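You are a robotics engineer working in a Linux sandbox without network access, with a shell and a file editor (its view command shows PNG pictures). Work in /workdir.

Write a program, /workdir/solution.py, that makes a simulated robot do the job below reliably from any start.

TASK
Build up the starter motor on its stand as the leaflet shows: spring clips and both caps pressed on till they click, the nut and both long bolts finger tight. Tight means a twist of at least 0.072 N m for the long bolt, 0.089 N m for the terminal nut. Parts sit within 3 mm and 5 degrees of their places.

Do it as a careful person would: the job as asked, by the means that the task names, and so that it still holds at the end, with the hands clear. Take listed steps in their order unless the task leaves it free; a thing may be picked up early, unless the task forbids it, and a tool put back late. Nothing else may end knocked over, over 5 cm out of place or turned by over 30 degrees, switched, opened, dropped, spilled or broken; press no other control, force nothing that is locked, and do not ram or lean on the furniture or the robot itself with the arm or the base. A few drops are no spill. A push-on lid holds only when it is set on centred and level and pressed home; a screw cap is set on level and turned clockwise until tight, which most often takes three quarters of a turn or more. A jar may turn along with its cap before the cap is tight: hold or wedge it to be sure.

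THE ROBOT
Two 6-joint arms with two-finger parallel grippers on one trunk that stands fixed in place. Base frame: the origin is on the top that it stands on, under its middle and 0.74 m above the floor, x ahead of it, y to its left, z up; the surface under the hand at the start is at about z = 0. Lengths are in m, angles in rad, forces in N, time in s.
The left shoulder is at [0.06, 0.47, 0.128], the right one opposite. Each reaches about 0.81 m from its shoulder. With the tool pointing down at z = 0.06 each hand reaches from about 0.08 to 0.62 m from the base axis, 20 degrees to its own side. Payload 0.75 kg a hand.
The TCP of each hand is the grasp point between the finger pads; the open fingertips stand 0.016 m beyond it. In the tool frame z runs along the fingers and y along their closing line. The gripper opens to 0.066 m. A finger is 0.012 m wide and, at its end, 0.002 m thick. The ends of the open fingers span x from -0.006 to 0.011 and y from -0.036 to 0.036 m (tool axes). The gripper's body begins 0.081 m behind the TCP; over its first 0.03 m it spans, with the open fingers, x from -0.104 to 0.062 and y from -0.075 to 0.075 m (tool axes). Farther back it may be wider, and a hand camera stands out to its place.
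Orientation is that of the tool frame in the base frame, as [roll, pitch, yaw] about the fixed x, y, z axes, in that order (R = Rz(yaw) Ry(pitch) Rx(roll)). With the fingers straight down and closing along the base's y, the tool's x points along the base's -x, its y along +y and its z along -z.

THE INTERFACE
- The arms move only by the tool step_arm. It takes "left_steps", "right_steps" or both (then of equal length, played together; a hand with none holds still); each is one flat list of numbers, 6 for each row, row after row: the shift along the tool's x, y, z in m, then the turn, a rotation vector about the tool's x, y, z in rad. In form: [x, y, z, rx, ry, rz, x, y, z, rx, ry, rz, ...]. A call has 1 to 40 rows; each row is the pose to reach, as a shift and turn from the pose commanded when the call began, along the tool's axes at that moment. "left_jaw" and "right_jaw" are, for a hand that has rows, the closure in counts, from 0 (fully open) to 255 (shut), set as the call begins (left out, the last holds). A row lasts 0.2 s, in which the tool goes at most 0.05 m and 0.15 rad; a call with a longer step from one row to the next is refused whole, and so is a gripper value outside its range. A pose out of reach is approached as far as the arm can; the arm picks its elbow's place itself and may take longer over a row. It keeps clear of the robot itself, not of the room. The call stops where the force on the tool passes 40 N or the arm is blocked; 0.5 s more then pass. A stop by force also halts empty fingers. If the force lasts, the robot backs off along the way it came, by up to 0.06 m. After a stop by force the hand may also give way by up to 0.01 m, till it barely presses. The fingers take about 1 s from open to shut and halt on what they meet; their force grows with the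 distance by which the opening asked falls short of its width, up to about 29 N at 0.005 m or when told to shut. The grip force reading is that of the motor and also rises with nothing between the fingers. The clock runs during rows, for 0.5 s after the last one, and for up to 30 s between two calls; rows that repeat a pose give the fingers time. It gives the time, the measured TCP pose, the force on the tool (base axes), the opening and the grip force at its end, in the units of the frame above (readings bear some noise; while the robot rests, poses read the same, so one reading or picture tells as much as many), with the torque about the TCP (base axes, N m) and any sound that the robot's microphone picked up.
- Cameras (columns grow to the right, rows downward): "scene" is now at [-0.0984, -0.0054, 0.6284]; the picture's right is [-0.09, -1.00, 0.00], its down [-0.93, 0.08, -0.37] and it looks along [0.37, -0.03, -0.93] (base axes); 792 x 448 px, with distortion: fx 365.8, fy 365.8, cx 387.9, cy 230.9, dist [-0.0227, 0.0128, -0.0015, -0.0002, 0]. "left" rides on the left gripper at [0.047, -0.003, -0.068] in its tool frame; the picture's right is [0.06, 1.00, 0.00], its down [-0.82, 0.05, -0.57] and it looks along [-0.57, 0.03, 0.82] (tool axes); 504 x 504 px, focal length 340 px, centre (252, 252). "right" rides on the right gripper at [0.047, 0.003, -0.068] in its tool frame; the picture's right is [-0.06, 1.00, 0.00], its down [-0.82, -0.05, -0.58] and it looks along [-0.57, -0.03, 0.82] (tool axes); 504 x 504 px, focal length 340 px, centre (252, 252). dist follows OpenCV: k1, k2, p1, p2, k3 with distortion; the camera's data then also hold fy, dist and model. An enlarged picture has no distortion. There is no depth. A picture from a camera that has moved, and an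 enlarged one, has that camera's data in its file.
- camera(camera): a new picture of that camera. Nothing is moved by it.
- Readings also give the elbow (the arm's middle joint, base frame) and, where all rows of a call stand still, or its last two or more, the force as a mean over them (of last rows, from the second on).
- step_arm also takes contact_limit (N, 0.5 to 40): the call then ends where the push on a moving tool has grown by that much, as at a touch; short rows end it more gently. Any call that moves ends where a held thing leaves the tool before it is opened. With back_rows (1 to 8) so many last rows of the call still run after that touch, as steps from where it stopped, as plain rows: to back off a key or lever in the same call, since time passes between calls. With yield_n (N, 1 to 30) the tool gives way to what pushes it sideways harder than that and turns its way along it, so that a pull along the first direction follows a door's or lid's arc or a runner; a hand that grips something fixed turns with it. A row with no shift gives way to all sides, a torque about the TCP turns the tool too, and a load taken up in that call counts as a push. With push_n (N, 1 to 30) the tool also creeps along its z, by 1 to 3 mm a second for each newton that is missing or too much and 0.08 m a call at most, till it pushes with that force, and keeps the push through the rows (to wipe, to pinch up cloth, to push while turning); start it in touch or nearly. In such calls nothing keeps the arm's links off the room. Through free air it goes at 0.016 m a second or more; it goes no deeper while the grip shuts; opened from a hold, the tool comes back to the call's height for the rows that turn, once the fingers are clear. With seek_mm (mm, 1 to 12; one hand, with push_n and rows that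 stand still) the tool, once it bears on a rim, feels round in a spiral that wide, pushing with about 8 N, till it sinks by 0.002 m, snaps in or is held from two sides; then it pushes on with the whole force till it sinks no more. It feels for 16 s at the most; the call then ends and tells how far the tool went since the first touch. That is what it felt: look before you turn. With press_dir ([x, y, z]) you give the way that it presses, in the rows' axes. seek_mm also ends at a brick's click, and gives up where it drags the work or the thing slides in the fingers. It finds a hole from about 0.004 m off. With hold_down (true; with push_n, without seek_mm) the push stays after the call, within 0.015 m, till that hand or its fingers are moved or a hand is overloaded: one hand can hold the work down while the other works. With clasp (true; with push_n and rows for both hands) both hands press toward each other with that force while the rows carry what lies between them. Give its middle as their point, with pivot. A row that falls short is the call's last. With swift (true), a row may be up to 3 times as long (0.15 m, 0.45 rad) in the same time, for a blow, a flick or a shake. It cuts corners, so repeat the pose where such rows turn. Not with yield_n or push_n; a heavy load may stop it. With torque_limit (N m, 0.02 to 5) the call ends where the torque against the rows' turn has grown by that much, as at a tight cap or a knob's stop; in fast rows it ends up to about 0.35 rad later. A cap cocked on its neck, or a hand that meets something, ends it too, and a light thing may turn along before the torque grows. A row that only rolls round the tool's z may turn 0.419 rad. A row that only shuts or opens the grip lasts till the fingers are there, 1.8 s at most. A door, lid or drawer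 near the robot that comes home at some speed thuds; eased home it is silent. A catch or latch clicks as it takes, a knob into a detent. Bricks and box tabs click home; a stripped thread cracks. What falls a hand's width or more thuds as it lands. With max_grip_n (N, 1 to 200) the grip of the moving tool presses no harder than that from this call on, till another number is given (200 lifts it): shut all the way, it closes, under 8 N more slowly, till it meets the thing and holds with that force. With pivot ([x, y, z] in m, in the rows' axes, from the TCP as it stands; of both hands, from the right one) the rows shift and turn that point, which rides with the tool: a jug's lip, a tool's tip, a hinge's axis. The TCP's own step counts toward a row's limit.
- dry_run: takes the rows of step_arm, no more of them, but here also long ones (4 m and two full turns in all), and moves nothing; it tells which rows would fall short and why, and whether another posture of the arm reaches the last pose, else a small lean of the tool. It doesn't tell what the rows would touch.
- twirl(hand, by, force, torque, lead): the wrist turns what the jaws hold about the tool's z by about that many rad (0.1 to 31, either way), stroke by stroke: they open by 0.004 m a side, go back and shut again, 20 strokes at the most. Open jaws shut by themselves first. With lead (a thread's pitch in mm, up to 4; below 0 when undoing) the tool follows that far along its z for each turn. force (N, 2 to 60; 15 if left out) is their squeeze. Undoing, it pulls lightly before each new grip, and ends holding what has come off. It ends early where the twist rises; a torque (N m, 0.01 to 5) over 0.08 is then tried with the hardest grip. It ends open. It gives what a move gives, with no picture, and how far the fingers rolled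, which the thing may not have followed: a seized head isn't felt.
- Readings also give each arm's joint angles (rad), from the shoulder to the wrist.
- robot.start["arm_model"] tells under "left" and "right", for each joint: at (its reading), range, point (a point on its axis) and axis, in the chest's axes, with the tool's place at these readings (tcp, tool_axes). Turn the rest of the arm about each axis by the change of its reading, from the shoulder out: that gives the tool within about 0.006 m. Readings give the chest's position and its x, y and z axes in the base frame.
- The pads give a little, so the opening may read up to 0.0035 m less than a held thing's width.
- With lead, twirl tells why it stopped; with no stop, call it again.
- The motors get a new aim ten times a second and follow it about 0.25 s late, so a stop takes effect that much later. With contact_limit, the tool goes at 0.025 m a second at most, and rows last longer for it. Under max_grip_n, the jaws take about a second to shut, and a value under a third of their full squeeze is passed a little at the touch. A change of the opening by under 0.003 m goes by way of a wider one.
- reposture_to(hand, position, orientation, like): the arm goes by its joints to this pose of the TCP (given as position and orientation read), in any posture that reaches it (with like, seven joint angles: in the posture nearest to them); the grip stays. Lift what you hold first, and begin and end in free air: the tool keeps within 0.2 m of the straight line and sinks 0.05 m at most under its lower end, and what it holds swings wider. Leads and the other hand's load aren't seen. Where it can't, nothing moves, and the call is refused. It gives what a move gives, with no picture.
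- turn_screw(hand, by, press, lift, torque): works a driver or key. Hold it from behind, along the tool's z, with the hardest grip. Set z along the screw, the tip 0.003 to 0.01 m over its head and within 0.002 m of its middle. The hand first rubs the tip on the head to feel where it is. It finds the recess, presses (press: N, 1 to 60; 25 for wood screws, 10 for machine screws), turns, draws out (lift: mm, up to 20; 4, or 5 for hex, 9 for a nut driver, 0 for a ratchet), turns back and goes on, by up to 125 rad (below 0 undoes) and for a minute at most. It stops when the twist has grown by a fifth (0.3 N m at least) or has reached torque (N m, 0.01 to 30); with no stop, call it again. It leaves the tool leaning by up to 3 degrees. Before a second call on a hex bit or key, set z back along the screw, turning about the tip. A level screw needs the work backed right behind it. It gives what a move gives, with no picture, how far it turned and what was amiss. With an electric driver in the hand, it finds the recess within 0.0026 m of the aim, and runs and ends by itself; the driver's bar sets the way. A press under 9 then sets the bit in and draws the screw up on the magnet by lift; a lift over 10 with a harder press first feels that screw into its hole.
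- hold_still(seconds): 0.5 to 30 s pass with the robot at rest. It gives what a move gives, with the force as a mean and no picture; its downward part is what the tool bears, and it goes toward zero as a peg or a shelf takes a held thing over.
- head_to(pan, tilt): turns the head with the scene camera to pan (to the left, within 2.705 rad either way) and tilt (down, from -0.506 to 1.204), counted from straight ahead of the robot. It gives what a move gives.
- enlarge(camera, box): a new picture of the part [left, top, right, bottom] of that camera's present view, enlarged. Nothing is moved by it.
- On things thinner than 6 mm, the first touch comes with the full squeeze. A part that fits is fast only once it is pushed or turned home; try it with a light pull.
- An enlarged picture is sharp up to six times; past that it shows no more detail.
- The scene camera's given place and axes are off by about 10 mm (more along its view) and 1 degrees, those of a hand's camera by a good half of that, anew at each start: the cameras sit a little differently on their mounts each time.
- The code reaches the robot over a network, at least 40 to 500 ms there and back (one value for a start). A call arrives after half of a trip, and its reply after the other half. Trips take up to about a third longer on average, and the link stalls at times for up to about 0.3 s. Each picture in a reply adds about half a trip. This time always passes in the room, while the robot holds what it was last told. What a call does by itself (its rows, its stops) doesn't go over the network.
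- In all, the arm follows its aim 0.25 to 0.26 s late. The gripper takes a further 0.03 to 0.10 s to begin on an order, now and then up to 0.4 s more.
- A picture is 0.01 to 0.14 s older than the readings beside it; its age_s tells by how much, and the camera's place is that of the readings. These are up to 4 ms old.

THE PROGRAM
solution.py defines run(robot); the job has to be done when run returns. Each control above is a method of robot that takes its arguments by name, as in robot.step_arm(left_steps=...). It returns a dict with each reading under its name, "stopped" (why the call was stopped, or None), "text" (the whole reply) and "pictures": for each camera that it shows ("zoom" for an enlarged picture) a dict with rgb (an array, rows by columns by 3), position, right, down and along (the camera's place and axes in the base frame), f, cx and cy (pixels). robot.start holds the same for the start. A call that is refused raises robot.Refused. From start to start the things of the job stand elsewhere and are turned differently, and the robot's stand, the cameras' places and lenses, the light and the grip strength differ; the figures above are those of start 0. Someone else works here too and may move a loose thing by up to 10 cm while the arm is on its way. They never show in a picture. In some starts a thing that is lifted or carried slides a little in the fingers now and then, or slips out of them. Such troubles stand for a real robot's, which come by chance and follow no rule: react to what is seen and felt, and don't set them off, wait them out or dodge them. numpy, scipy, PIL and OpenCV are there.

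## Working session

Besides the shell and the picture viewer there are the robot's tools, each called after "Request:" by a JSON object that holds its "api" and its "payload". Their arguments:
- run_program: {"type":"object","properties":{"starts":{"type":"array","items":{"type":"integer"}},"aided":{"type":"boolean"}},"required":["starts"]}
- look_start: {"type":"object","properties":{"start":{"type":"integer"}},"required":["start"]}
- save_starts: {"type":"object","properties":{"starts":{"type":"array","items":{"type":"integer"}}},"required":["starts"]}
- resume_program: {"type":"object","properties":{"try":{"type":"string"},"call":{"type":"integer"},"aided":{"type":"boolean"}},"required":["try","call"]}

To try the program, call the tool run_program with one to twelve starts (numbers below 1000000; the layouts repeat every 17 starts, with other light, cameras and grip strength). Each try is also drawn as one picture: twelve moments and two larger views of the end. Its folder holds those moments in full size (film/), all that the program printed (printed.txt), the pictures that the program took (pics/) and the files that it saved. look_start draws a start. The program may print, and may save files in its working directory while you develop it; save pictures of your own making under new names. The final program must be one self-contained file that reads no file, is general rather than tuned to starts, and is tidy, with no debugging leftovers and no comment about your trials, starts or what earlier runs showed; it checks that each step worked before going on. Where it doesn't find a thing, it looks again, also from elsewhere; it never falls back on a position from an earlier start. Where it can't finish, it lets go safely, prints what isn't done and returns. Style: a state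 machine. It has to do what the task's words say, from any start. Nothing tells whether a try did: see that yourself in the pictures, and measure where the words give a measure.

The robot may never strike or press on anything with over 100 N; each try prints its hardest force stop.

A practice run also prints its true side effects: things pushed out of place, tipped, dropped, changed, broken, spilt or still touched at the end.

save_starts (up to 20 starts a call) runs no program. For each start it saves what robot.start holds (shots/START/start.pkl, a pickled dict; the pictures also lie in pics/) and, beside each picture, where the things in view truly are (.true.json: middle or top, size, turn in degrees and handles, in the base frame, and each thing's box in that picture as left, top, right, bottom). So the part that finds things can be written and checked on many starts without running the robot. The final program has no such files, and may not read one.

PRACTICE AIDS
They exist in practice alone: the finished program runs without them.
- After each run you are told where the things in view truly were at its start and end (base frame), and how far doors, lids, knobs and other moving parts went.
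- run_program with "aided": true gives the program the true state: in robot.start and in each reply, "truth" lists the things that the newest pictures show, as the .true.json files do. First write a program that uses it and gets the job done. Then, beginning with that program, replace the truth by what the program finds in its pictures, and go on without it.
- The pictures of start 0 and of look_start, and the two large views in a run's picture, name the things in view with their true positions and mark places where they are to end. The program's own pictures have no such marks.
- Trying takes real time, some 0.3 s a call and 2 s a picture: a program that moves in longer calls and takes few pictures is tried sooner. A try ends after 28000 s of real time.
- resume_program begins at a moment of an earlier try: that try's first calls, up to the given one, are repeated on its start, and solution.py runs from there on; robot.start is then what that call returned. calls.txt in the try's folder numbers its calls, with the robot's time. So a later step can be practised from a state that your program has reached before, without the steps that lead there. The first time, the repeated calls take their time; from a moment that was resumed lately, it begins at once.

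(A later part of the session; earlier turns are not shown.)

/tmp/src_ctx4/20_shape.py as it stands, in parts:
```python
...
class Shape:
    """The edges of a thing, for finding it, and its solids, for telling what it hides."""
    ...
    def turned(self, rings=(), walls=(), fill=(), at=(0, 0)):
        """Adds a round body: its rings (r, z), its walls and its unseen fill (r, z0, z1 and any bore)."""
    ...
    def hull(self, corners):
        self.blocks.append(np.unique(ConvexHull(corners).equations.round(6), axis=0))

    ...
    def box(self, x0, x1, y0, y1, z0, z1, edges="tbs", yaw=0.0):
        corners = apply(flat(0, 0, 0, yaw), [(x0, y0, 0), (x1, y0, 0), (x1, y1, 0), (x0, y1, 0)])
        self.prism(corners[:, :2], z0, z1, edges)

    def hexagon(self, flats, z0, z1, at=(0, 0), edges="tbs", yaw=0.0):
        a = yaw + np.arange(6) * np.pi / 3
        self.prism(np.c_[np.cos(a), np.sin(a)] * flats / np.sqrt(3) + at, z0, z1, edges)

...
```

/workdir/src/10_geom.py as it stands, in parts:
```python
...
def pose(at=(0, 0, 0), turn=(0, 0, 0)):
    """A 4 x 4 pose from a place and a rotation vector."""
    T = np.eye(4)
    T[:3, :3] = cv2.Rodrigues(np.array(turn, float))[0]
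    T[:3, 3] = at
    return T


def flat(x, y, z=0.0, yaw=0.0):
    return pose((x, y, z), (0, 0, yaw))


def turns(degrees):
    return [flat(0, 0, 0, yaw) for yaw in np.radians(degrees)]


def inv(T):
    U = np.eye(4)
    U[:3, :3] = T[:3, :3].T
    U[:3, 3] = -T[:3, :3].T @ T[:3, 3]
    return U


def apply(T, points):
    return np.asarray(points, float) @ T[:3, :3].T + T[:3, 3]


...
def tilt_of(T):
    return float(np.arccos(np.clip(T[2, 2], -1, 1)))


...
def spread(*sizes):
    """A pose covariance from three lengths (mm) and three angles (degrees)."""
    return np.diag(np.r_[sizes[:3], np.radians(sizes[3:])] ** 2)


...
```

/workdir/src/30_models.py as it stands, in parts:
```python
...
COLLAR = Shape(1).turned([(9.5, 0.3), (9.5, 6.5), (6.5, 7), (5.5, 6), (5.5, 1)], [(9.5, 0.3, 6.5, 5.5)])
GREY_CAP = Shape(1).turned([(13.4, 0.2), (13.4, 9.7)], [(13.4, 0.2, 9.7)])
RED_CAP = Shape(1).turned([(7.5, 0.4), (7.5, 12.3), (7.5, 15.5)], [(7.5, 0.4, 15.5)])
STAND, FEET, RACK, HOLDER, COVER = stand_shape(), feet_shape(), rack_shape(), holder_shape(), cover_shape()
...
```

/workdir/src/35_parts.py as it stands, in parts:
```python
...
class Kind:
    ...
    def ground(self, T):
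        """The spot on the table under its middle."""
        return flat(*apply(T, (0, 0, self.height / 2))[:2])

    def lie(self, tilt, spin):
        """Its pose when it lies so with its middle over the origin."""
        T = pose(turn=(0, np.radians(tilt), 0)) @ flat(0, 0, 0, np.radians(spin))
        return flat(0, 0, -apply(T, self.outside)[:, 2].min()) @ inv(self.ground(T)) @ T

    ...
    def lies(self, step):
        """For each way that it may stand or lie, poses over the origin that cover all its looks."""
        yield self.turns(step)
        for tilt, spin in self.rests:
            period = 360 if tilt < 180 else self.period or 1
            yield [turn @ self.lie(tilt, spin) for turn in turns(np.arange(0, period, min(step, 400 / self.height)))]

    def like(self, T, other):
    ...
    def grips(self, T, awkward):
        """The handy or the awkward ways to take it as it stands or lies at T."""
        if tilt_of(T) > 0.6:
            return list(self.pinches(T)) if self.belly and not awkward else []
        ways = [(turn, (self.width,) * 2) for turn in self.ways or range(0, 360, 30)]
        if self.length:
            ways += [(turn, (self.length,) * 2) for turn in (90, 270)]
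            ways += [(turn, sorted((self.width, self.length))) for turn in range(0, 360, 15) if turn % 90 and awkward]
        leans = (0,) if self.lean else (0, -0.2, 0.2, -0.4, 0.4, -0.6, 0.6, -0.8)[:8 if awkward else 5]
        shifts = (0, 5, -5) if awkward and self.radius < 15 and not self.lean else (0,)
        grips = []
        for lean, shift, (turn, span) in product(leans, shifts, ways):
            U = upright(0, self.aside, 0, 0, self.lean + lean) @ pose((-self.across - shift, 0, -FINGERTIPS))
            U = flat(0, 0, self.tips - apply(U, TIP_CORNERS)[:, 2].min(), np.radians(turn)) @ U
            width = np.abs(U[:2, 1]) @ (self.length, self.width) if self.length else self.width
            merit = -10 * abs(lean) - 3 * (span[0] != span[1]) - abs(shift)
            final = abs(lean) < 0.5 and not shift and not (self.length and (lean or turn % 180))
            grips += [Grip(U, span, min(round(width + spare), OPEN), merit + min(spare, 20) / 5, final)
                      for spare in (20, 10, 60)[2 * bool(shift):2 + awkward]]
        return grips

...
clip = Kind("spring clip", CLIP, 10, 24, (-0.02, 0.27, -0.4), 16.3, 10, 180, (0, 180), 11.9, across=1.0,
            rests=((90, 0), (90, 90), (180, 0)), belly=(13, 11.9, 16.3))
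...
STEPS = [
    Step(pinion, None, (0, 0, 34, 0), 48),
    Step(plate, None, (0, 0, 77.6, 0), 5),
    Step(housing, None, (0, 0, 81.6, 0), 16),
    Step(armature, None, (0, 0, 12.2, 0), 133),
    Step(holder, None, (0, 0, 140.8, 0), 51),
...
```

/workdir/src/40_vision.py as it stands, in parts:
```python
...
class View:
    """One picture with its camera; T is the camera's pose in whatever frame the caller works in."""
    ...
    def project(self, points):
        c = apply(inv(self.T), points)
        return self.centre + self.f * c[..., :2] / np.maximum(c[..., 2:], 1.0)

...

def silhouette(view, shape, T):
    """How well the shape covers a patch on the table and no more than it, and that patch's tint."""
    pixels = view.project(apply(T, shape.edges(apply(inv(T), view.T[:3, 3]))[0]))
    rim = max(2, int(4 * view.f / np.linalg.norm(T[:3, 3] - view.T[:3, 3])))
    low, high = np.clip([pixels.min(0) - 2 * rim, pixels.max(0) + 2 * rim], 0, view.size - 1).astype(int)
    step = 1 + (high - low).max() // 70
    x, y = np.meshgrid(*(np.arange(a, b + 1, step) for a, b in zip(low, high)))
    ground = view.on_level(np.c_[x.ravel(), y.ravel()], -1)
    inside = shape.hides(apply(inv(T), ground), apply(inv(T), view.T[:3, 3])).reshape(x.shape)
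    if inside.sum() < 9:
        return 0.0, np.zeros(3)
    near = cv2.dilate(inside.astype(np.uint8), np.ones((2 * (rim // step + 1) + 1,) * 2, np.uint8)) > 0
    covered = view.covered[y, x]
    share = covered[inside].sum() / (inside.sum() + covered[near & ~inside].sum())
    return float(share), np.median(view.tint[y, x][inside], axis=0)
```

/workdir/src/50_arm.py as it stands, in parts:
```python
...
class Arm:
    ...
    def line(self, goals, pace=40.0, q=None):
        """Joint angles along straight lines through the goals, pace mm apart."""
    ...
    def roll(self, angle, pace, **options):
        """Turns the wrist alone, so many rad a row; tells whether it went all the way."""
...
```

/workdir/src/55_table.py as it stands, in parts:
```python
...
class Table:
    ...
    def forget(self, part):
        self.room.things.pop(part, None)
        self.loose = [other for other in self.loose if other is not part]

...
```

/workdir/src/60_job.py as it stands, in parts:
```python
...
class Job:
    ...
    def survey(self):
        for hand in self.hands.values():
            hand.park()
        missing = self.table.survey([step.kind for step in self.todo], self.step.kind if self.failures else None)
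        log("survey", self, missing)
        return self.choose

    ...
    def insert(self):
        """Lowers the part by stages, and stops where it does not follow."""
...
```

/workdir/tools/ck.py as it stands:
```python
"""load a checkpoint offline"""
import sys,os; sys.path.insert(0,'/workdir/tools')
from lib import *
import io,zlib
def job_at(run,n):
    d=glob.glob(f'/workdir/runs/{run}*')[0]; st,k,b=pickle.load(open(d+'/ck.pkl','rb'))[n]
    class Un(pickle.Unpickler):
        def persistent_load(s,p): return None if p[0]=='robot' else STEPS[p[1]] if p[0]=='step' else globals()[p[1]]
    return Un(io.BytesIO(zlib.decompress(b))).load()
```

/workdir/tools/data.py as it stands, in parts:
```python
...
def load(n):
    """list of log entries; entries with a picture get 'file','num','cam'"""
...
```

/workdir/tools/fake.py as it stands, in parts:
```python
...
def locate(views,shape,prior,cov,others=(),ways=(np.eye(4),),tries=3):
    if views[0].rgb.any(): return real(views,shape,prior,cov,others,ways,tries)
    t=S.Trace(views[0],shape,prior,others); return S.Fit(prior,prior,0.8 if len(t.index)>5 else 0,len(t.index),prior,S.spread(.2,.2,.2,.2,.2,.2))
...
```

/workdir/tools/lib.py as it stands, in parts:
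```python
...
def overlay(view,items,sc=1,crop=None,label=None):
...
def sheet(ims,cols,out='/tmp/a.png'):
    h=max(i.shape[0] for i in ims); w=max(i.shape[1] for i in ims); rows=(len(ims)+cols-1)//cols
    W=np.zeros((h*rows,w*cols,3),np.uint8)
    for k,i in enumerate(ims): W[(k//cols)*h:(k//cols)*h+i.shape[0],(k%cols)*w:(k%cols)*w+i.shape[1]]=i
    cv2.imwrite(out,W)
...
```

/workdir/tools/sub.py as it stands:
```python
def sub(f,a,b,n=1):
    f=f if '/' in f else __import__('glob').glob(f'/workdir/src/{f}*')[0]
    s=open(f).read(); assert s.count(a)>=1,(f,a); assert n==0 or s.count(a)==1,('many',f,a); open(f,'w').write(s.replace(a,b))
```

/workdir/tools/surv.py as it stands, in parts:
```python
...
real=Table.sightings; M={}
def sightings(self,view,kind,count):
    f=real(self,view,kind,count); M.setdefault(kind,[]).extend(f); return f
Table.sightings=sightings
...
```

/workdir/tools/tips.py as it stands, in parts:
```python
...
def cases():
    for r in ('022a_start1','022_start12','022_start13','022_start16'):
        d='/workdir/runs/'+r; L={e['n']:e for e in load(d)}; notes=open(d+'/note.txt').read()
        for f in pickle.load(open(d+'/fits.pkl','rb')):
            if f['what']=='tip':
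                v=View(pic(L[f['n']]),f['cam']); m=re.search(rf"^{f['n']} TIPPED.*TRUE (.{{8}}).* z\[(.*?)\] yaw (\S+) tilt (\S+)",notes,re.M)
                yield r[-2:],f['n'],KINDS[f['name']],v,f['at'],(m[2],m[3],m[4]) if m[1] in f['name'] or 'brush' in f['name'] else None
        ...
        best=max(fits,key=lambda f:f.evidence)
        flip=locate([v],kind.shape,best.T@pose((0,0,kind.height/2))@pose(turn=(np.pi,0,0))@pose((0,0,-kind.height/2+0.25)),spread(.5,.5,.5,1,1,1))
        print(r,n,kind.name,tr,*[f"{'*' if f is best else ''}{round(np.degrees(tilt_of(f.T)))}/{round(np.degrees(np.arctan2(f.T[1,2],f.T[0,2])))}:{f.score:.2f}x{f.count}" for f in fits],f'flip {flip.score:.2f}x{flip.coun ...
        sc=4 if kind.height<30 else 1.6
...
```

View /tmp/a.png

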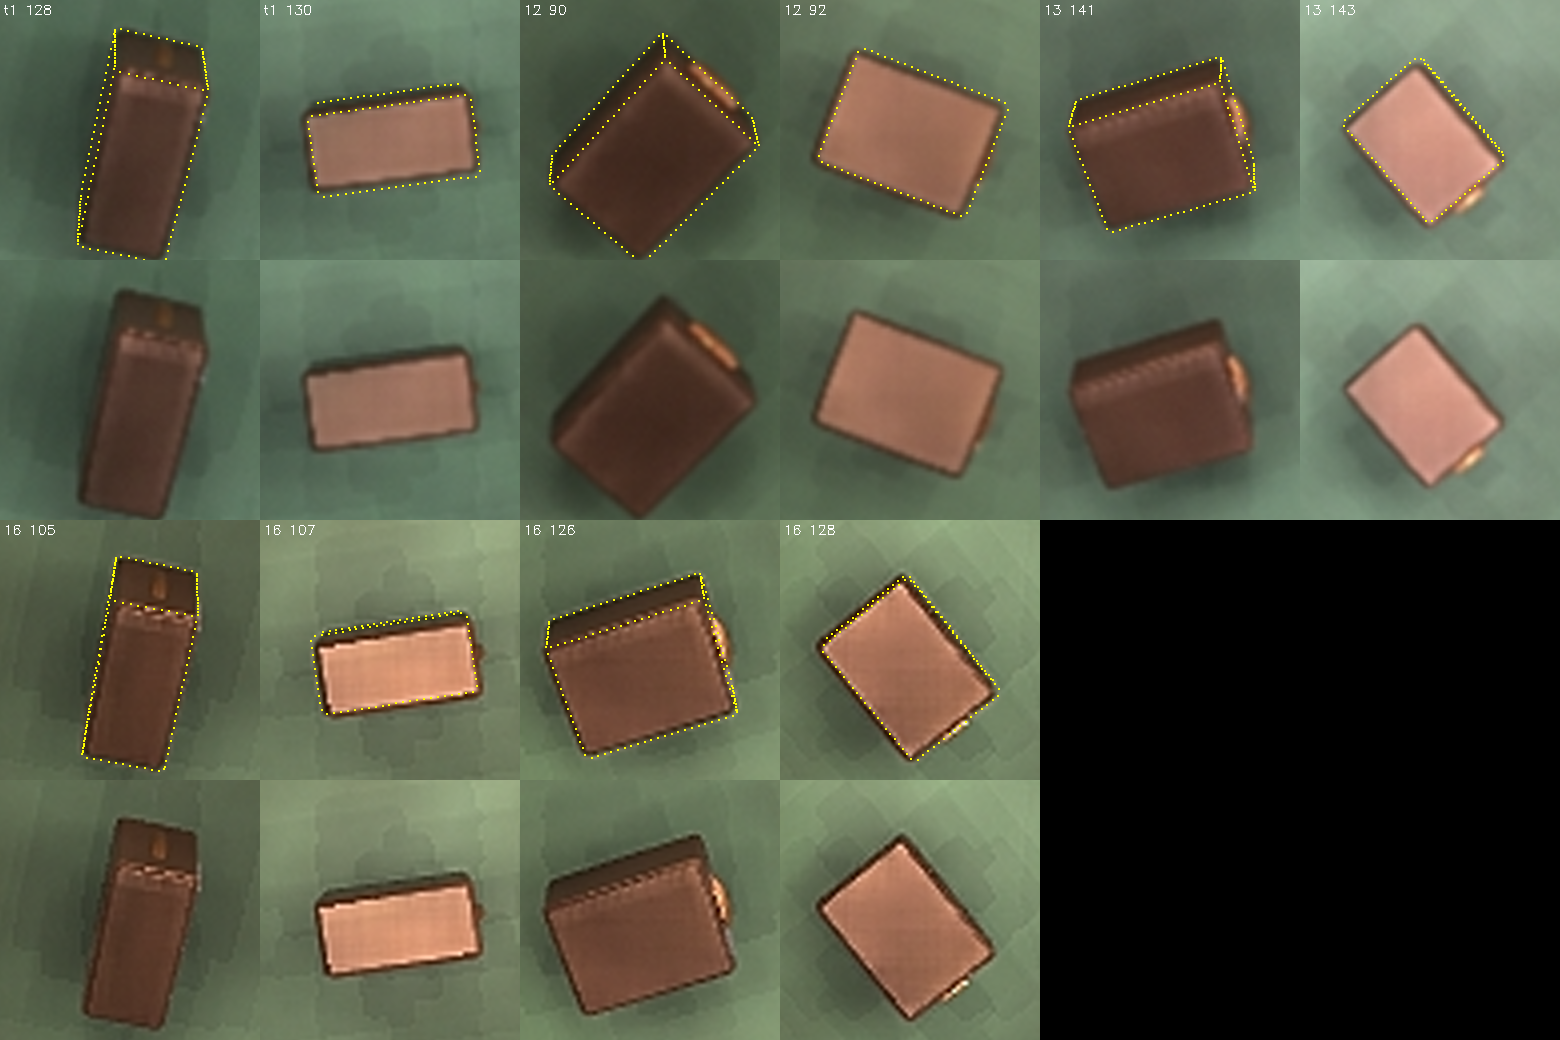

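```bash
cd /workdir && cat > /tmp/t2.py <<'EOF'
import sys; sys.path.insert(0,'/workdir/tools')
from tips import *
FLIP=pose((0,0,15.5),(0,np.pi,0))
def mark(v,T):
    warm=v.tone[...,0]-v.tone[...,2]
    def at(pts):
        p=v.project(apply(T,pts)).astype(np.float32); return cv2.remap(warm,p[None],None,cv2.INTER_LINEAR,borderMode=cv2.BORDER_REPLICATE)[0]
    loop=at([(x,y,z) for x in np.arange(-2,2.1,.5) for y in (-.7,0,.7) for z in (15.6,16.1,16.6)])
    body=at([(x,y,z) for x in (-3,0,3) for y in (-2,2) for z in (5,8,11)])
    e=apply(inv(T),v.T[:3,3]); 
    return np.percentile(loop,90)-np.median(body), e[2]/np.linalg.norm(e)
for r,n,kind,v,at,tr in cases():
    if kind is brush:
        fits=[locate([v],kind.shape,flat(*at),spread(5,5,1,1,1,8),(),ways,5) for ways in kind.lies(10)]
        T=max(fits,key=lambda f:f.evidence).T
        print(r,n,np.round(mark(v,T),2),np.round(mark(v,T@FLIP),2))
for d in sorted(glob.glob('/workdir/runs/020*')+glob.glob('/workdir/runs/022*')):
    L={e['n']:e for e in load(d)}; out=[]
    for f in pickle.load(open(d+'/fits.pkl','rb')):
        if f['name']=='BRUSH' and f['what']=='sight' and f['fit']['T'][2,3]<20:
            v=View(pic(L[f['n']]),f['cam']); T=f['fit']['T']; out.append((round(float(mark(v,T)[0]),2),round(float(mark(v,T@FLIP)[0]),2)))
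    print(d[-10:],out)
EOF
python /tmp/t2.py; python tools/tips.py clip --raw
```

```text
t1 128 [0.12 0.39] [-0.   -0.28]
t1 130 [-0.08  0.05] [0.01 0.07]
12 90 [0.23 0.29] [-0.   -0.18]
12 92 [-0.05  0.1 ] [0.08 0.02]
13 141 [-0.03 -0.1 ] [0.12 0.21]
13 143 [0.11 0.05] [-0.28  0.05]
16 105 [0.12 0.44] [-0.01 -0.33]
16 107 [0.08 0.03] [0.13 0.08]
16 126 [0.17 0.15] [-0.01 -0.04]
16 128 [0.14 0.15] [ 0.24 -0.04]
20_start17 [(0.27, 0.12), (0.23, 0.02), (0.27, -0.01), (0.25, 0.03), (0.26, 0.01)]
20_start21 [(0.47, 0.02), (0.48, -0.17), (0.41, 0.02), (0.4, 0.06), (0.42, 0.28), (0.27, 0.01)]
20_start23 []
20_start25 []
22_start12 [(0.27, 0.0), (0.33, -0.06)]
22_start13 [(0.24, -0.03), (0.28, -0.02)]
22_start16 [(0.32, 0.04), (0.47, 0.04)]
22a_start1 [(0.28, 0.01), (0.3, -0.2)]
t1 176 spring clip ('0, 12', '-26.0', '90') 4/111:0.44x203 *91/149:0.75x210 87/-32:0.63x203 176/-74:0.51x224 flip 0.34x224
t1 178 spring clip ('0, 12', '-26.0', '90') 1/57:0.68x74 *90/149:0.77x150 90/-31:0.77x135 177/62:0.57x98 flip 0.43x157
t1 197 spring clip ('0, 16', '56.0', '90') 1/-157:0.47x200 90/146:0.41x211 *90/146:0.67x181 179/1:0.41x227 flip 0.33x186
t1 199 spring clip ('0, 16', '56.0', '90') 1/145:0.76x87 90/-33:0.52x150 *90/146:0.92x147 177/61:0.51x84 flip 0.57x140
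12 111 spring clip ('0, 12', '30.0', '90') 1/-137:0.43x163 *91/-150:0.65x209 89/120:0.54x199 177/117:0.36x218 flip 0.29x217
12 113 spring clip ('0, 12', '30.0', '90') 0/-56:0.66x68 *90/-150:0.73x150 90/-150:0.68x91 180/-67:0.58x83 flip 0.39x150
12 131 spring clip ('0, 16', '90.0', '90') 0/-145:0.31x196 90/-1:0.32x224 *88/-179:0.57x182 179/-41:0.25x224 flip 0.33x205
13 183 spring clip ('0, 12', '26.0', '90') 2/-78:0.42x201 *91/-154:0.68x208 92/27:0.50x210 178/90:0.56x226 flip 0.31x224
13 185 spring clip ('0, 12', '26.0', '90') 1/113:0.63x76 *90/-154:0.79x150 91/25:0.75x150 177/149:0.68x96 flip 0.47x150
13 203 spring clip ('0, 16', '-117.0', '90') 2/-153:0.39x198 90/152:0.36x208 *90/-28:0.65x205 178/62:0.30x224 flip 0.37x181
13 205 spring clip ('0, 16', '-117.0', '90') 2/-113:0.72x72 90/-28:0.51x150 *90/-28:0.90x133 178/63:0.47x84 flip 0.62x133
16 150 spring clip ('0, 12', '121.0', '90') 4/-140:0.51x191 *91/120:0.78x224 88/121:0.54x187 178/-162:0.47x224 flip 0.40x209
16 152 spring clip ('0, 12', '121.0', '90') 1/-69:0.63x82 *89/120:0.87x154 90/-60:0.72x140 179/-143:0.61x84 flip 0.59x155
16 170 spring clip ('0, 16', '-1.0', '90') 2/-146:0.44x197 91/-90:0.36x208 *90/-92:0.70x182 179/62:0.38x224 flip 0.34x207
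16 172 spring clip ('0, 16', '-1.0', '90') 0/154:0.77x82 89/-90:0.60x155 *86/90:0.93x133 176/69:0.68x96 flip 0.45x98
```

View /tmp/a.png

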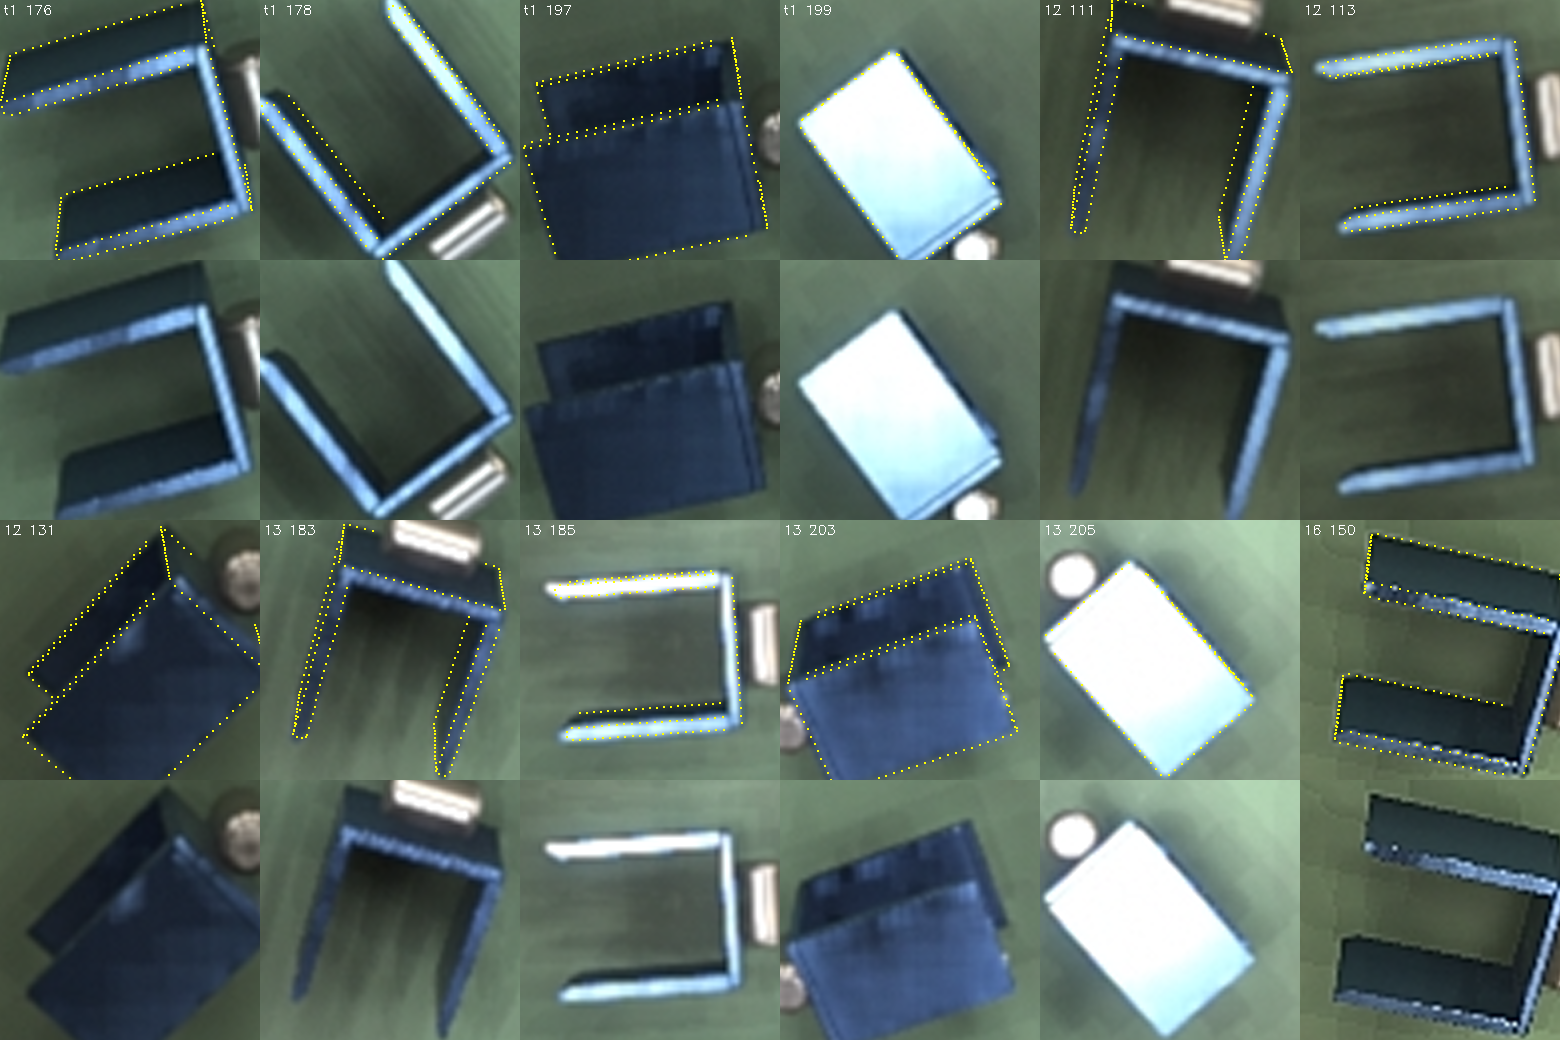

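```bash
cd /workdir && cat > /tmp/e2.py <<'EOF'
import sys; sys.path.insert(0,'/workdir/tools')
from sub import sub
sub('30','''    s.box(-2.8, 2.8, -4.8, 4.8, 18.4, 23.5, "")
''','''    roll = [[(2.4 * np.cos(a), y, 21.6 + 2.4 * np.sin(a)) for a in np.arange(10) * np.pi / 5] for y in (-4.4, 4.4)]
    s.hull(roll[0] + roll[1])
    for end in roll:
        s.outline(end + end[:1])
''')
sub('20','''    def tube(self''','''    def outline(self, corners):
        for a, b in zip(corners, corners[1:]):
            self.line(a, b)

    def tube(self''')
sub('30','''        rim = [(x, side * y, 10) for x, y in ((162, 500), (162, 428), (102, 368), (18, 368), (-20, 406))]
        for a, b in zip(rim, rim[1:]):
            s.line(a, b)
''','''        s.outline([(x, side * y, 10) for x, y in ((162, 500), (162, 428), (102, 368), (18, 368), (-20, 406))])
''')
sub('30','''        rim = apply(flat(0, 0, 16, turn), [(15, 5.25, 0), (27.8, 5.25, 0), (27.8, -5.25, 0), (15, -5.25, 0)])
        for a, b in zip(rim, rim[1:]):
            s.line(a, b)
''','''        s.outline(apply(flat(0, 0, 16, turn), [(15, 5.25, 0), (27.8, 5.25, 0), (27.8, -5.25, 0), (15, -5.25, 0)]))
''')
sub('35','rests=((62, 0), (90, 0), (126, 0), (180, 0))','rests=((66, 0), (90, 0), (126, 0), (180, 0))')
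EOF
python /tmp/e2.py
python - <<'EOF'
s=open('/tmp/t2.py').read()
a=s.index("    loop=at("); b=s.index("    e=apply")
s=s[:a]+"""    c=max(at([(x,0,z) for x in (-1,0,1)]).mean()-at([(x,y,z) for x in (-4.3,4.3) for y in (-2.7,2.7)]).mean() for z in (15.6,16.1,16.6))
"""+s[b:].replace("np.percentile(loop,90)-np.median(body)","c")
open('/tmp/t2.py','w').write(s)
EOF
python /tmp/t2.py; python tools/tips.py clip | cut -c1-140;  cp /tmp/a.png /tmp/b.png; for k in nut cap pinion; do python tools/tips.py $k; cp /tmp/a.png /tmp/$k.png; done; python - <<'EOF'
import cv2,numpy as np
ims=[cv2.imread(f'/tmp/{k}.png') for k in ('nut','cap','pinion')]
cv2.imwrite('/tmp/a.png',np.vstack([ims[0][:260],ims[1][:260],ims[2][:260],cv2.imread('/tmp/b.png')[:260]]))
EOF
```

```text
t1 128 [0.29 0.39] [ 0.18 -0.28]
t1 130 [0.05 0.05] [0.17 0.07]
12 90 [0.41 0.29] [ 0.12 -0.18]
12 92 [0.02 0.1 ] [0.24 0.02]
13 141 [ 0.1 -0.1] [0.39 0.21]
13 143 [0.29 0.05] [0.02 0.05]
16 105 [0.27 0.44] [ 0.16 -0.33]
16 107 [0.14 0.03] [0.22 0.08]
16 126 [0.45 0.15] [ 0.11 -0.04]
16 128 [0.04 0.15] [ 0.32 -0.04]
20_start17 [(0.14, 0.2), (0.24, 0.05), (0.26, 0.03), (0.2, 0.08), (0.25, 0.03)]
20_start21 [(0.15, 0.07), (0.33, -0.06), (0.3, 0.07), (0.24, 0.08), (0.15, 0.34), (0.22, 0.07)]
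20_start23 []
20_start25 []
22_start12 [(0.22, 0.07), (0.28, -0.03)]
22_start13 [(0.3, 0.07), (0.26, 0.07)]
22_start16 [(0.26, 0.07), (0.21, 0.14)]
22a_start1 [(0.2, 0.05), (0.24, -0.06)]
t1 176 spring clip ('0, 12', '-26.0', '90') 4/115:0.40x226 *92/149:0.70x258 87/-32:0.56x228 177/-30:0.48x224 flip 0.34x243
t1 178 spring clip ('0, 12', '-26.0', '90') 3/-120:0.62x112 *90/149:0.70x175 90/149:0.64x161 179/-116:0.58x84 flip 0.35x194
t1 197 spring clip ('0, 16', '56.0', '90') 1/-161:0.42x223 91/146:0.37x258 *91/146:0.63x228 180/-45:0.35x227 flip 0.31x212
t1 199 spring clip ('0, 16', '56.0', '90') 2/144:0.60x112 90/-33:0.46x174 *90/147:0.84x172 177/54:0.55x84 flip 0.42x175
12 111 spring clip ('0, 12', '30.0', '90') 2/-79:0.38x181 *91/-150:0.59x239 89/120:0.48x225 179/111:0.45x227 flip 0.27x225
12 113 spring clip ('0, 12', '30.0', '90') 1/120:0.51x112 *90/-150:0.67x168 90/30:0.53x120 179/-51:0.57x82 flip 0.35x174
12 131 spring clip ('0, 16', '90.0', '90') 0/-147:0.27x224 90/-1:0.29x245 *88/-178:0.53x219 179/-104:0.30x224 flip 0.32x224
13 183 spring clip ('0, 12', '26.0', '90') 2/-60:0.37x225 *91/-154:0.63x240 92/27:0.48x224 178/138:0.45x225 flip 0.29x237
13 185 spring clip ('0, 12', '26.0', '90') 1/-74:0.57x98 *90/-154:0.72x174 91/-155:0.64x164 177/144:0.69x95 flip 0.43x174
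13 203 spring clip ('0, 16', '-117.0', '90') 2/-157:0.36x222 89/152:0.32x256 *90/-28:0.63x230 179/-38:0.22x226 flip 0.33x221
13 205 spring clip ('0, 16', '-117.0', '90') 2/-114:0.52x99 90/152:0.44x174 *90/-28:0.85x163 178/60:0.43x84 flip 0.52x161
16 150 spring clip ('0, 12', '121.0', '90') 1/-106:0.40x221 *91/120:0.76x249 88/120:0.48x214 179/154:0.43x224 flip 0.34x256
16 152 spring clip ('0, 12', '121.0', '90') 0/-59:0.50x113 *89/120:0.80x177 90/-60:0.62x175 178/121:0.55x84 flip 0.48x192
16 170 spring clip ('0, 16', '-1.0', '90') 2/-142:0.38x229 90/-90:0.34x240 *90/-92:0.65x218 179/174:0.36x224 flip 0.32x223
16 172 spring clip ('0, 16', '-1.0', '90') 1/117:0.56x112 93/-90:0.55x194 *94/-91:0.89x129 176/70:0.61x95 flip 0.37x131
t1 107 terminal nut None 1/-94:0.22x193 *93/1:0.50x128 179/-7:0.27x103 flip 0.58x193
t1 109 terminal nut None 1/15:0.30x121 *92/1:0.67x133 179/-83:0.32x44 flip 0.64x147
12 48 terminal nut None *2/-160:0.51x194 95/-23:0.36x121 178/-36:0.40x106 flip 0.39x101
12 50 terminal nut None *1/39:0.56x131 93/123:0.27x129 180/176:0.24x62 flip 0.33x48
16 83 terminal nut None 0/-157:0.32x194 *94/110:0.65x111 180/121:0.32x107 flip 0.68x166
16 85 terminal nut None 2/-26:0.32x131 *95/-68:0.72x125 180/121:0.33x45 flip 0.71x137
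t1 218 red cap None 3/145:0.26x123 *87/171:0.68x116 177/-9:0.31x123 flip 0.59x121
12 158 red cap None 3/176:0.31x121 *87/172:0.62x113 180/-47:0.27x123 flip 0.55x117
12 160 red cap None 1/25:0.32x77 *89/171:0.67x108 179/-170:0.30x83 flip 0.57x108
13 224 red cap None 1/-99:0.25x125 *92/4:0.64x127 180/88:0.23x123 flip 0.61x127
16 191 red cap None 1/6:0.25x123 *88/-171:0.74x125 179/-99:0.26x125 flip 0.64x125
16 193 red cap None 1/-110:0.36x81 *91/-172:0.73x107 178/74:0.37x79 flip 0.61x107
t1 253 drive pinion ('-12, 50', '-155.0', '66') 1/-89:0.15x322 *66/59:0.62x281 91/-122:0.20x165 128/8:0.33x116 178/11:0.18x116 flip 0.58x159
t1 255 drive pinion ('-12, 50', '-155.0', '66') 0/-41:0.16x254 *66/58:0.58x280 90/-33:0.18x202 127/-138:0.28x123 180/54:0.23x83 flip 0.47x161
12 191 drive pinion ('-15, 54', '166.0', '67') 1/-116:0.15x321 *67/55:0.69x281 89/-137:0.27x150 128/6:0.34x116 180/137:0.21x116 flip 0.59x163
12 193 drive pinion ('-15, 54', '166.0', '67') 0/-165:0.20x254 *67/55:0.60x283 91/-128:0.23x161 127/-137:0.29x124 180/31:0.24x83 flip 0.48x162
13 259 drive pinion ('-12, 50', '-89.0', '66') 1/145:0.19x321 *66/124:0.64x290 90/-24:0.19x167 127/-56:0.36x112 178/-27:0.38x120 flip 0.67x121
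13 261 drive pinion ('-12, 50', '-89.0', '66') 0/-73:0.15x254 *66/124:0.55x280 87/-64:0.23x164 125/-57:0.39x144 180/66:0.27x83 flip 0.55x162
16 225 drive pinion ('-15, 54', '-162.0', '67') 1/136:0.16x323 *67/87:0.62x285 93/-97:0.23x172 126/-25:0.37x113 178/-88:0.32x116 flip 0.59x141
16 227 drive pinion ('-15, 54', '-162.0', '67') 1/90:0.17x254 *67/88:0.58x281 89/85:0.19x142 128/-79:0.33x121 180/111:0.31x83 flip 0.49x162
```

View /tmp/a.png

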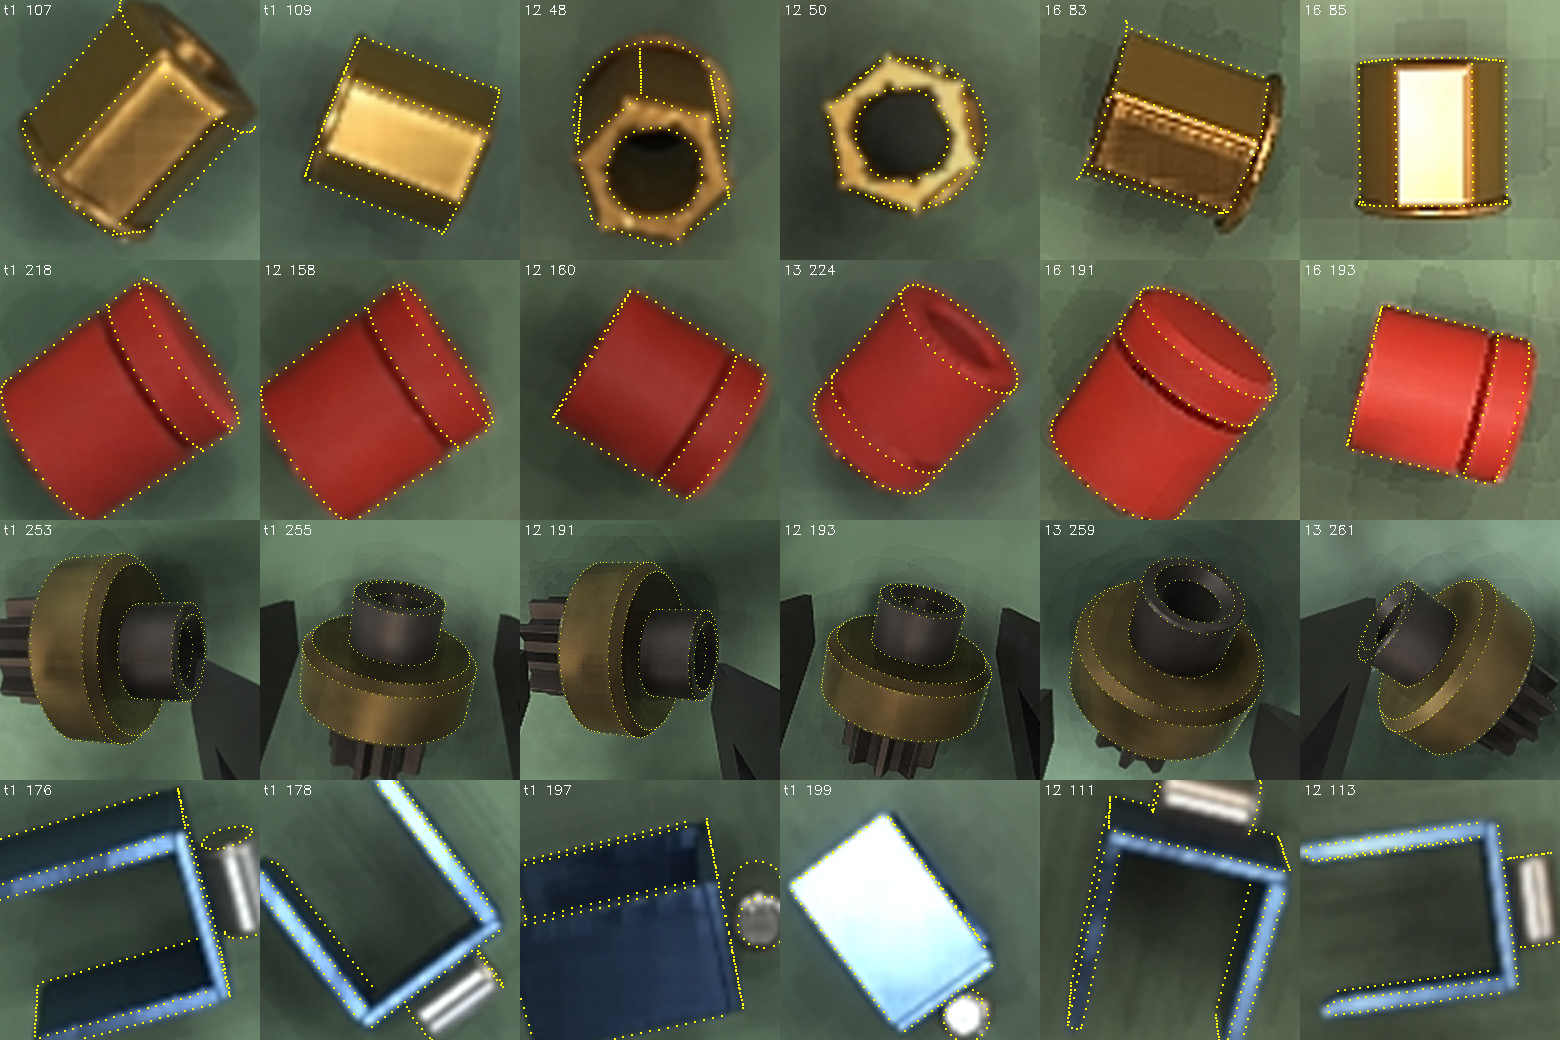

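```bash
cd /workdir && cat > /tmp/e3.py <<'EOF'
import sys; sys.path.insert(0,'/workdir/tools')
from sub import sub
sub('30','for y in (-4.4, 4.4)]','for y in (-4.1, 4.1)]')
sub('30','(2.4 * np.cos(a), y, 21.6 + 2.4 * np.sin(a))','(2.2 * np.cos(a), y, 21.7 + 2.2 * np.sin(a))')
sub('30','[(13.4, 0.2), (13.4, 9.7)]','[(11.2, 0.1), (13.4, 0.2), (13.4, 9.7)]')
sub('30','[(7.5, 0.4), (7.5, 12.3), (7.5, 15.5)]','[(4, 0.2), (7.5, 0.4), (7.5, 12.3), (7.5, 15.5)]')
sub('35','''            period = 360 if tilt < 180 else self.period or 1
            yield [turn @ self.lie(tilt, spin) for turn in turns(np.arange(0, period, min(step, 400 / self.height)))]
''','''            for first, last in ((0, 180), (180, 360)) if tilt < 180 else ((0, self.period or 1),):
                yield [turn @ self.lie(tilt, spin) for turn in turns(np.arange(first, last, min(step, 400 / self.height)))]
''')
sub('40','''def silhouette(''','''def lead_shows(view, T):
    """How plainly a brush at T shows the copper lead that alone tells its head from its foot."""
    def warmth(points):
        pixels = view.project(apply(T, points)).astype(np.float32)[None]
        return cv2.remap(view.tone[..., 0] - view.tone[..., 2], pixels, None, cv2.INTER_LINEAR, borderMode=cv2.BORDER_REPLICATE).mean()

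    eye = apply(inv(T), view.T[:3, 3])
    if eye[2] < -0.12 * np.linalg.norm(eye):
        return 0.08
    return max(warmth(list(product((-1, 0, 1), (0,), (z,)))) - warmth(list(product((-4.3, 4.3), (-2.7, 2.7), (z,))))
               for z in (15.6, 16.1, 16.6))


def silhouette(''')
sub('58','''            if tilt_of(T) > 0.6:
                doubt = carried''','''            if kind is brush:
                T = max(T, T @ pose((0, 0, 15.5), (0, np.pi, 0)), key=lambda U: lead_shows(view, U))
            if tilt_of(T) > 0.6:
                doubt = carried''')
sub('/workdir/tools/surv.py','''def sightings(self,view,kind,count):
    f=real(self,view,kind,count)''','''def sightings(self,view,kind,count,fallen):
    f=real(self,view,kind,count,fallen)''')
sub('/workdir/tools/tips.py','''        flip=locate''','''        if kind is brush: best.T=max(best.T,best.T@pose((0,0,15.5),(0,np.pi,0)),key=lambda U:lead_shows(v,U))
        flip=locate''')
sub('/workdir/tools/tips.py',"""*[f"{'*' if f is best else ''}{round(np.degrees(tilt_of(f.T)))}/{round(np.degrees(np.arctan2(f.T[1,2],f.T[0,2])))}:{f.score:.2f}x{f.count}" for f in fits],f'flip {flip.score:.2f}x{flip.count}')""","""*[f"{round(np.degrees(tilt_of(f.T)))}/{round(np.degrees(np.arctan2(f.T[1,2],f.T[0,2])))}:{f.score:.2f}x{f.count}" for f in sorted(fits,key=lambda f:-f.evidence)[:2]])""")
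EOF
python /tmp/e3.py; python tools/tips.py "" | grep -v pinion | cut -c1-100
cat > /tmp/t3.py <<'EOF'
import sys; sys.path.insert(0,'/workdir/tools')
from ck import *
import time
log=lambda *a:None
for r in ('022a_start1','022_start12','022_start13','022_start16'):
    d='/workdir/runs/'+r; L=load(d); pics=[pic(e) for e in L if 'file' in e and e['cam']=='scene'][-3:]
    n=max(pickle.load(open(d+'/ck.pkl','rb')))
    class R:
        k=0
        def camera(s,camera,name='scene'): s.k+=1; return dict(pictures={name:pics[(s.k-1)%3]})
        def enlarge(s,camera,box): return s.camera(camera,'zoom')
    for kind in (pinion,nut,brush,clip,red_cap):
        job=job_at(r,n); t=job.table; t.robot=R(); known=[(p.kind,p.T) for p in t.loose if tilt_of(p.T)>0.6]
        for p in list(t.loose):
            if p.kind is kind: t.forget(p)
        t0=time.time(); miss=t.survey([s.kind for s in STEPS],kind)
        print(r[-2:],kind.name,round(time.time()-t0),'miss',[k.name for k in miss],'known',[k.ground(T)[:2,3].round().tolist() for k,T in known if k is kind],'found',[(p.kind.ground(p.T)[:2,3].round().tolist(),round(np.degrees(tilt_of(p.T))),round(np.degrees(np.arctan2(p.T[1,2],p.T[0,2])))) for p in t.loose if p.kind is kind and (tilt_of(p.T)>0.6 or kind not in(brush,clip) or any(np.linalg.norm((p.T-T)[:2,3])<20 for k,T in known))])
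EOF
python /tmp/t3.py
```

```text
t1 107 terminal nut None 93/-180:0.49x190 93/1:0.50x128
t1 109 terminal nut None 92/1:0.67x133 92/1:0.67x132
t1 128 brush ('0, 12', '29.0', '90') 90/-150:0.61x147 90/31:0.60x147
t1 130 brush ('0, 12', '29.0', '90') 90/-150:0.74x88 90/-150:0.73x88
t1 176 spring clip ('0, 12', '-26.0', '90') 92/149:0.69x258 89/-32:0.61x252
t1 178 spring clip ('0, 12', '-26.0', '90') 90/149:0.73x175 89/149:0.64x165
t1 197 spring clip ('0, 16', '56.0', '90') 91/146:0.63x228 89/-34:0.57x229
t1 199 spring clip ('0, 16', '56.0', '90') 92/147:0.86x201 89/-34:0.76x177
t1 218 red cap None 87/171:0.68x117 87/171:0.68x116
12 48 terminal nut None 2/-160:0.51x194 178/-36:0.40x106
12 50 terminal nut None 1/39:0.56x131 94/-119:0.31x147
12 90 brush ('0, 8', '90.0', '90') 88/-179:0.66x147 92/1:0.65x147
12 92 brush ('0, 8', '90.0', '90') 90/-179:0.72x76 90/-179:0.70x76
12 111 spring clip ('0, 12', '30.0', '90') 90/-150:0.59x242 89/120:0.48x225
12 113 spring clip ('0, 12', '30.0', '90') 90/-150:0.67x174 90/-150:0.60x163
12 131 spring clip ('0, 16', '90.0', '90') 89/-179:0.54x221 88/-178:0.53x221
12 158 red cap None 87/172:0.62x113 87/172:0.62x113
12 160 red cap None 89/171:0.68x130 89/171:0.68x129
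13 141 brush ('0, 8', '-120.0', '90') 90/150:0.64x147 90/150:0.63x147
13 143 brush ('0, 8', '-120.0', '90') 90/150:0.74x98 90/-31:0.61x98
13 183 spring clip ('0, 12', '26.0', '90') 91/-154:0.64x241 90/26:0.47x237
13 185 spring clip ('0, 12', '26.0', '90') 90/-154:0.72x174 91/25:0.64x177
13 203 spring clip ('0, 16', '-117.0', '90') 90/-28:0.63x230 90/152:0.49x227
13 205 spring clip ('0, 16', '-117.0', '90') 91/-28:0.84x163 90/153:0.78x174
13 224 red cap None 92/4:0.60x152 88/-176:0.60x127
16 83 terminal nut None 94/111:0.65x111 94/-66:0.58x127
16 85 terminal nut None 95/-68:0.72x125 93/112:0.70x121
16 105 brush ('0, 12', '-151.0', '90') 91/-148:0.75x148 89/32:0.75x148
16 107 brush ('0, 12', '-151.0', '90') 90/-150:0.77x88 90/-150:0.68x88
16 126 brush ('0, 8', '60.0', '90') 92/149:0.69x147 88/-31:0.69x147
16 128 brush ('0, 8', '60.0', '90') 91/150:0.69x114 89/-29:0.69x114
16 150 spring clip ('0, 12', '121.0', '90') 91/120:0.74x254 90/-60:0.62x258
16 152 spring clip ('0, 12', '121.0', '90') 89/120:0.81x178 89/-60:0.63x192
16 170 spring clip ('0, 16', '-1.0', '90') 90/-92:0.67x219 92/88:0.55x222
16 172 spring clip ('0, 16', '-1.0', '90') 94/-91:0.92x131 86/90:0.79x157
16 191 red cap None 88/-171:0.74x125 92/9:0.56x150
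16 193 red cap None 90/-172:0.74x108 89/8:0.61x107
t1 drive pinion 16 miss [] known [[89.0, 206.0]] found [([85.0, 205.0], 66, 57)]
t1 terminal nut 12 miss [] known [[130.0, -260.0]] found [([123.0, -262.0], 94, -178)]
t1 brush 14 miss [] known [[54.0, -211.0], [209.0, -187.0]] found [([48.0, -214.0], 90, 30), ([212.0, -185.0], 90, -152)]
t1 spring clip 15 miss [] known [[89.0, -305.0], [150.0, -166.0]] found [([146.0, -160.0], 90, 146), ([88.0, -303.0], 90, 149)]
t1 red cap 10 miss [] known [[91.0, -140.0]] found [([84.0, -137.0], 90, 170)]
12 drive pinion 14 miss [] known [[91.0, 207.0]] found [([89.0, 209.0], 66, 53)]
12 terminal nut 10 miss [] known [[89.0, -220.0]] found [([100.0, -222.0], 94, -53)]
12 brush 13 miss [] known [[220.0, -181.0], [95.0, -161.0]] found [([144.0, -337.0], 180, -44), ([94.0, -161.0], 90, -179), ([209.0, -182.0], 90, 179)]
12 spring clip 15 miss [] known [[147.0, -255.0], [170.0, -160.0]] found [([165.0, -160.0], 90, 179), ([145.0, -257.0], 90, -150)]
12 red cap 9 miss [] known [[69.0, -280.0]] found [([62.0, -276.0], 90, 171)]
13 drive pinion 15 miss [] known [[209.0, 206.0]] found [([208.0, 207.0], 66, 123)]
13 terminal nut 11 miss [] known [] found [([72.0, -62.0], 0, 0)]
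13 brush 12 miss [] known [[151.0, -165.0], [186.0, -332.0]] found [([188.0, -332.0], 90, -60), ([155.0, -166.0], 90, 150)]
13 spring clip 15 miss [] known [[108.0, -175.0], [32.0, -217.0]] found [([105.0, -175.0], 90, -154), ([37.0, -220.0], 90, -29)]
13 red cap 10 miss [] known [[249.0, -160.0]] found [([256.0, -157.0], 90, -177)]
16 drive pinion 15 miss [] known [[219.0, 202.0]] found [([217.0, 202.0], 67, 88)]
16 terminal nut 11 miss [] known [[76.0, -192.0]] found [([75.0, -199.0], 94, -68)]
16 brush 13 miss [] known [[172.0, -194.0], [191.0, -286.0]] found [([40.0, -289.0], 180, -153), ([172.0, -197.0], 90, -148), ([193.0, -288.0], 90, 149)]
16 spring clip 16 miss [] known [[144.0, -308.0], [21.0, -172.0]] found [([203.0, -157.0], 180, 44), ([143.0, -305.0], 90, 120), ([23.0, -175.0], 90, -92)]
16 red cap 12 miss [] known [[109.0, -259.0]] found [([104.0, -263.0], 90, -173)]
```

```bash
cd /workdir && cat > /tmp/t4.py <<'EOF'
import sys; sys.path.insert(0,'/workdir/tools')
from tips import *
def model(r,z1,z0,bore):
    s=Shape(0.8).turned([(r,z1),(4.4,15.8)]+[(r,z0)]*(z0 is not None)+[(bore,-0.05)]*bool(bore),fill=[(r-0.1,0,z1)])
    s.hexagon(13,z1+0.1,15.75,edges='ts'); return s
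C=[c for c in cases() if c[2] is nut]
ims=[]
for par in ((7.9,1.4,None,0),(7.9,1.4,0.1,4.4),(8,1.0,0.1,4.4),(8,1.0,None,4.4),(8,1.0,0.1,0)):
    sh=model(*par); out=[]
    for r,n,kind,v,at,tr in C:
        fits=sorted([locate([v],sh,flat(*at),spread(5,5,1,1,1,8),(),ways,5) for ways in kind.lies(10)],key=lambda f:-f.evidence)
        out.append(' '.join(f"{round(np.degrees(tilt_of(f.T)))}/{round(np.degrees(np.arctan2(f.T[1,2],f.T[0,2])))}:{f.evidence:.0f}" for f in fits[:2]))
        if par==(8,1.0,0.1,4.4): ims.append(overlay(v,[(sh,fits[0].T)],4,260,f'{r} {n}'))
    print(par,*out,sep=' | ')
L=load('/workdir/runs/022_start13'); P=[pic(e) for e in L if 'file' in e and e['cam']=='scene']
for p in (P[2],P[-1]):
    v=View(p); c=v.project(np.array([90,-100,0.])).astype(int); x,y=np.clip(c-130,0,None); ims.append(cv2.resize(v.rgb[max(0,y):y+260,x:x+260,::-1],(260,260)))
sheet(ims,4)
EOF
python /tmp/t4.py
```

```text
(7.9, 1.4, None, 0) | 92/-180:30 92/-180:30 | 92/1:43 92/1:42 | 2/-144:32 177/-180:4 | 1/49:29 180/176:-6 | 94/111:33 94/-66:30 | 95/-68:46 93/112:42
(7.9, 1.4, 0.1, 4.4) | 94/-180:28 94/-180:20 | 94/-180:38 92/1:33 | 2/-134:39 178/-54:5 | 1/64:31 180/-145:-1 | 94/-66:54 89/114:38 | 94/-68:53 90/112:51
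(8, 1.0, 0.1, 4.4) | 95/-180:22 94/180:20 | 93/1:37 93/1:36 | 2/-136:41 178/-55:4 | 1/46:34 180/-180:-7 | 94/-66:45 90/114:40 | 90/112:58 94/-68:53
(8, 1.0, None, 4.4) | 93/-180:30 93/-180:29 | 92/1:47 92/1:46 | 2/-142:29 178/-55:22 | 1/62:29 180/-51:-3 | 90/113:41 94/-65:40 | 90/112:50 95/-68:46
(8, 1.0, 0.1, 0) | 95/-180:26 94/180:20 | 94/-180:39 93/1:38 | 2/-136:41 179/118:-2 | 1/43:33 94/-119:-12 | 94/-66:45 93/111:29 | 94/-68:54 92/113:41
```

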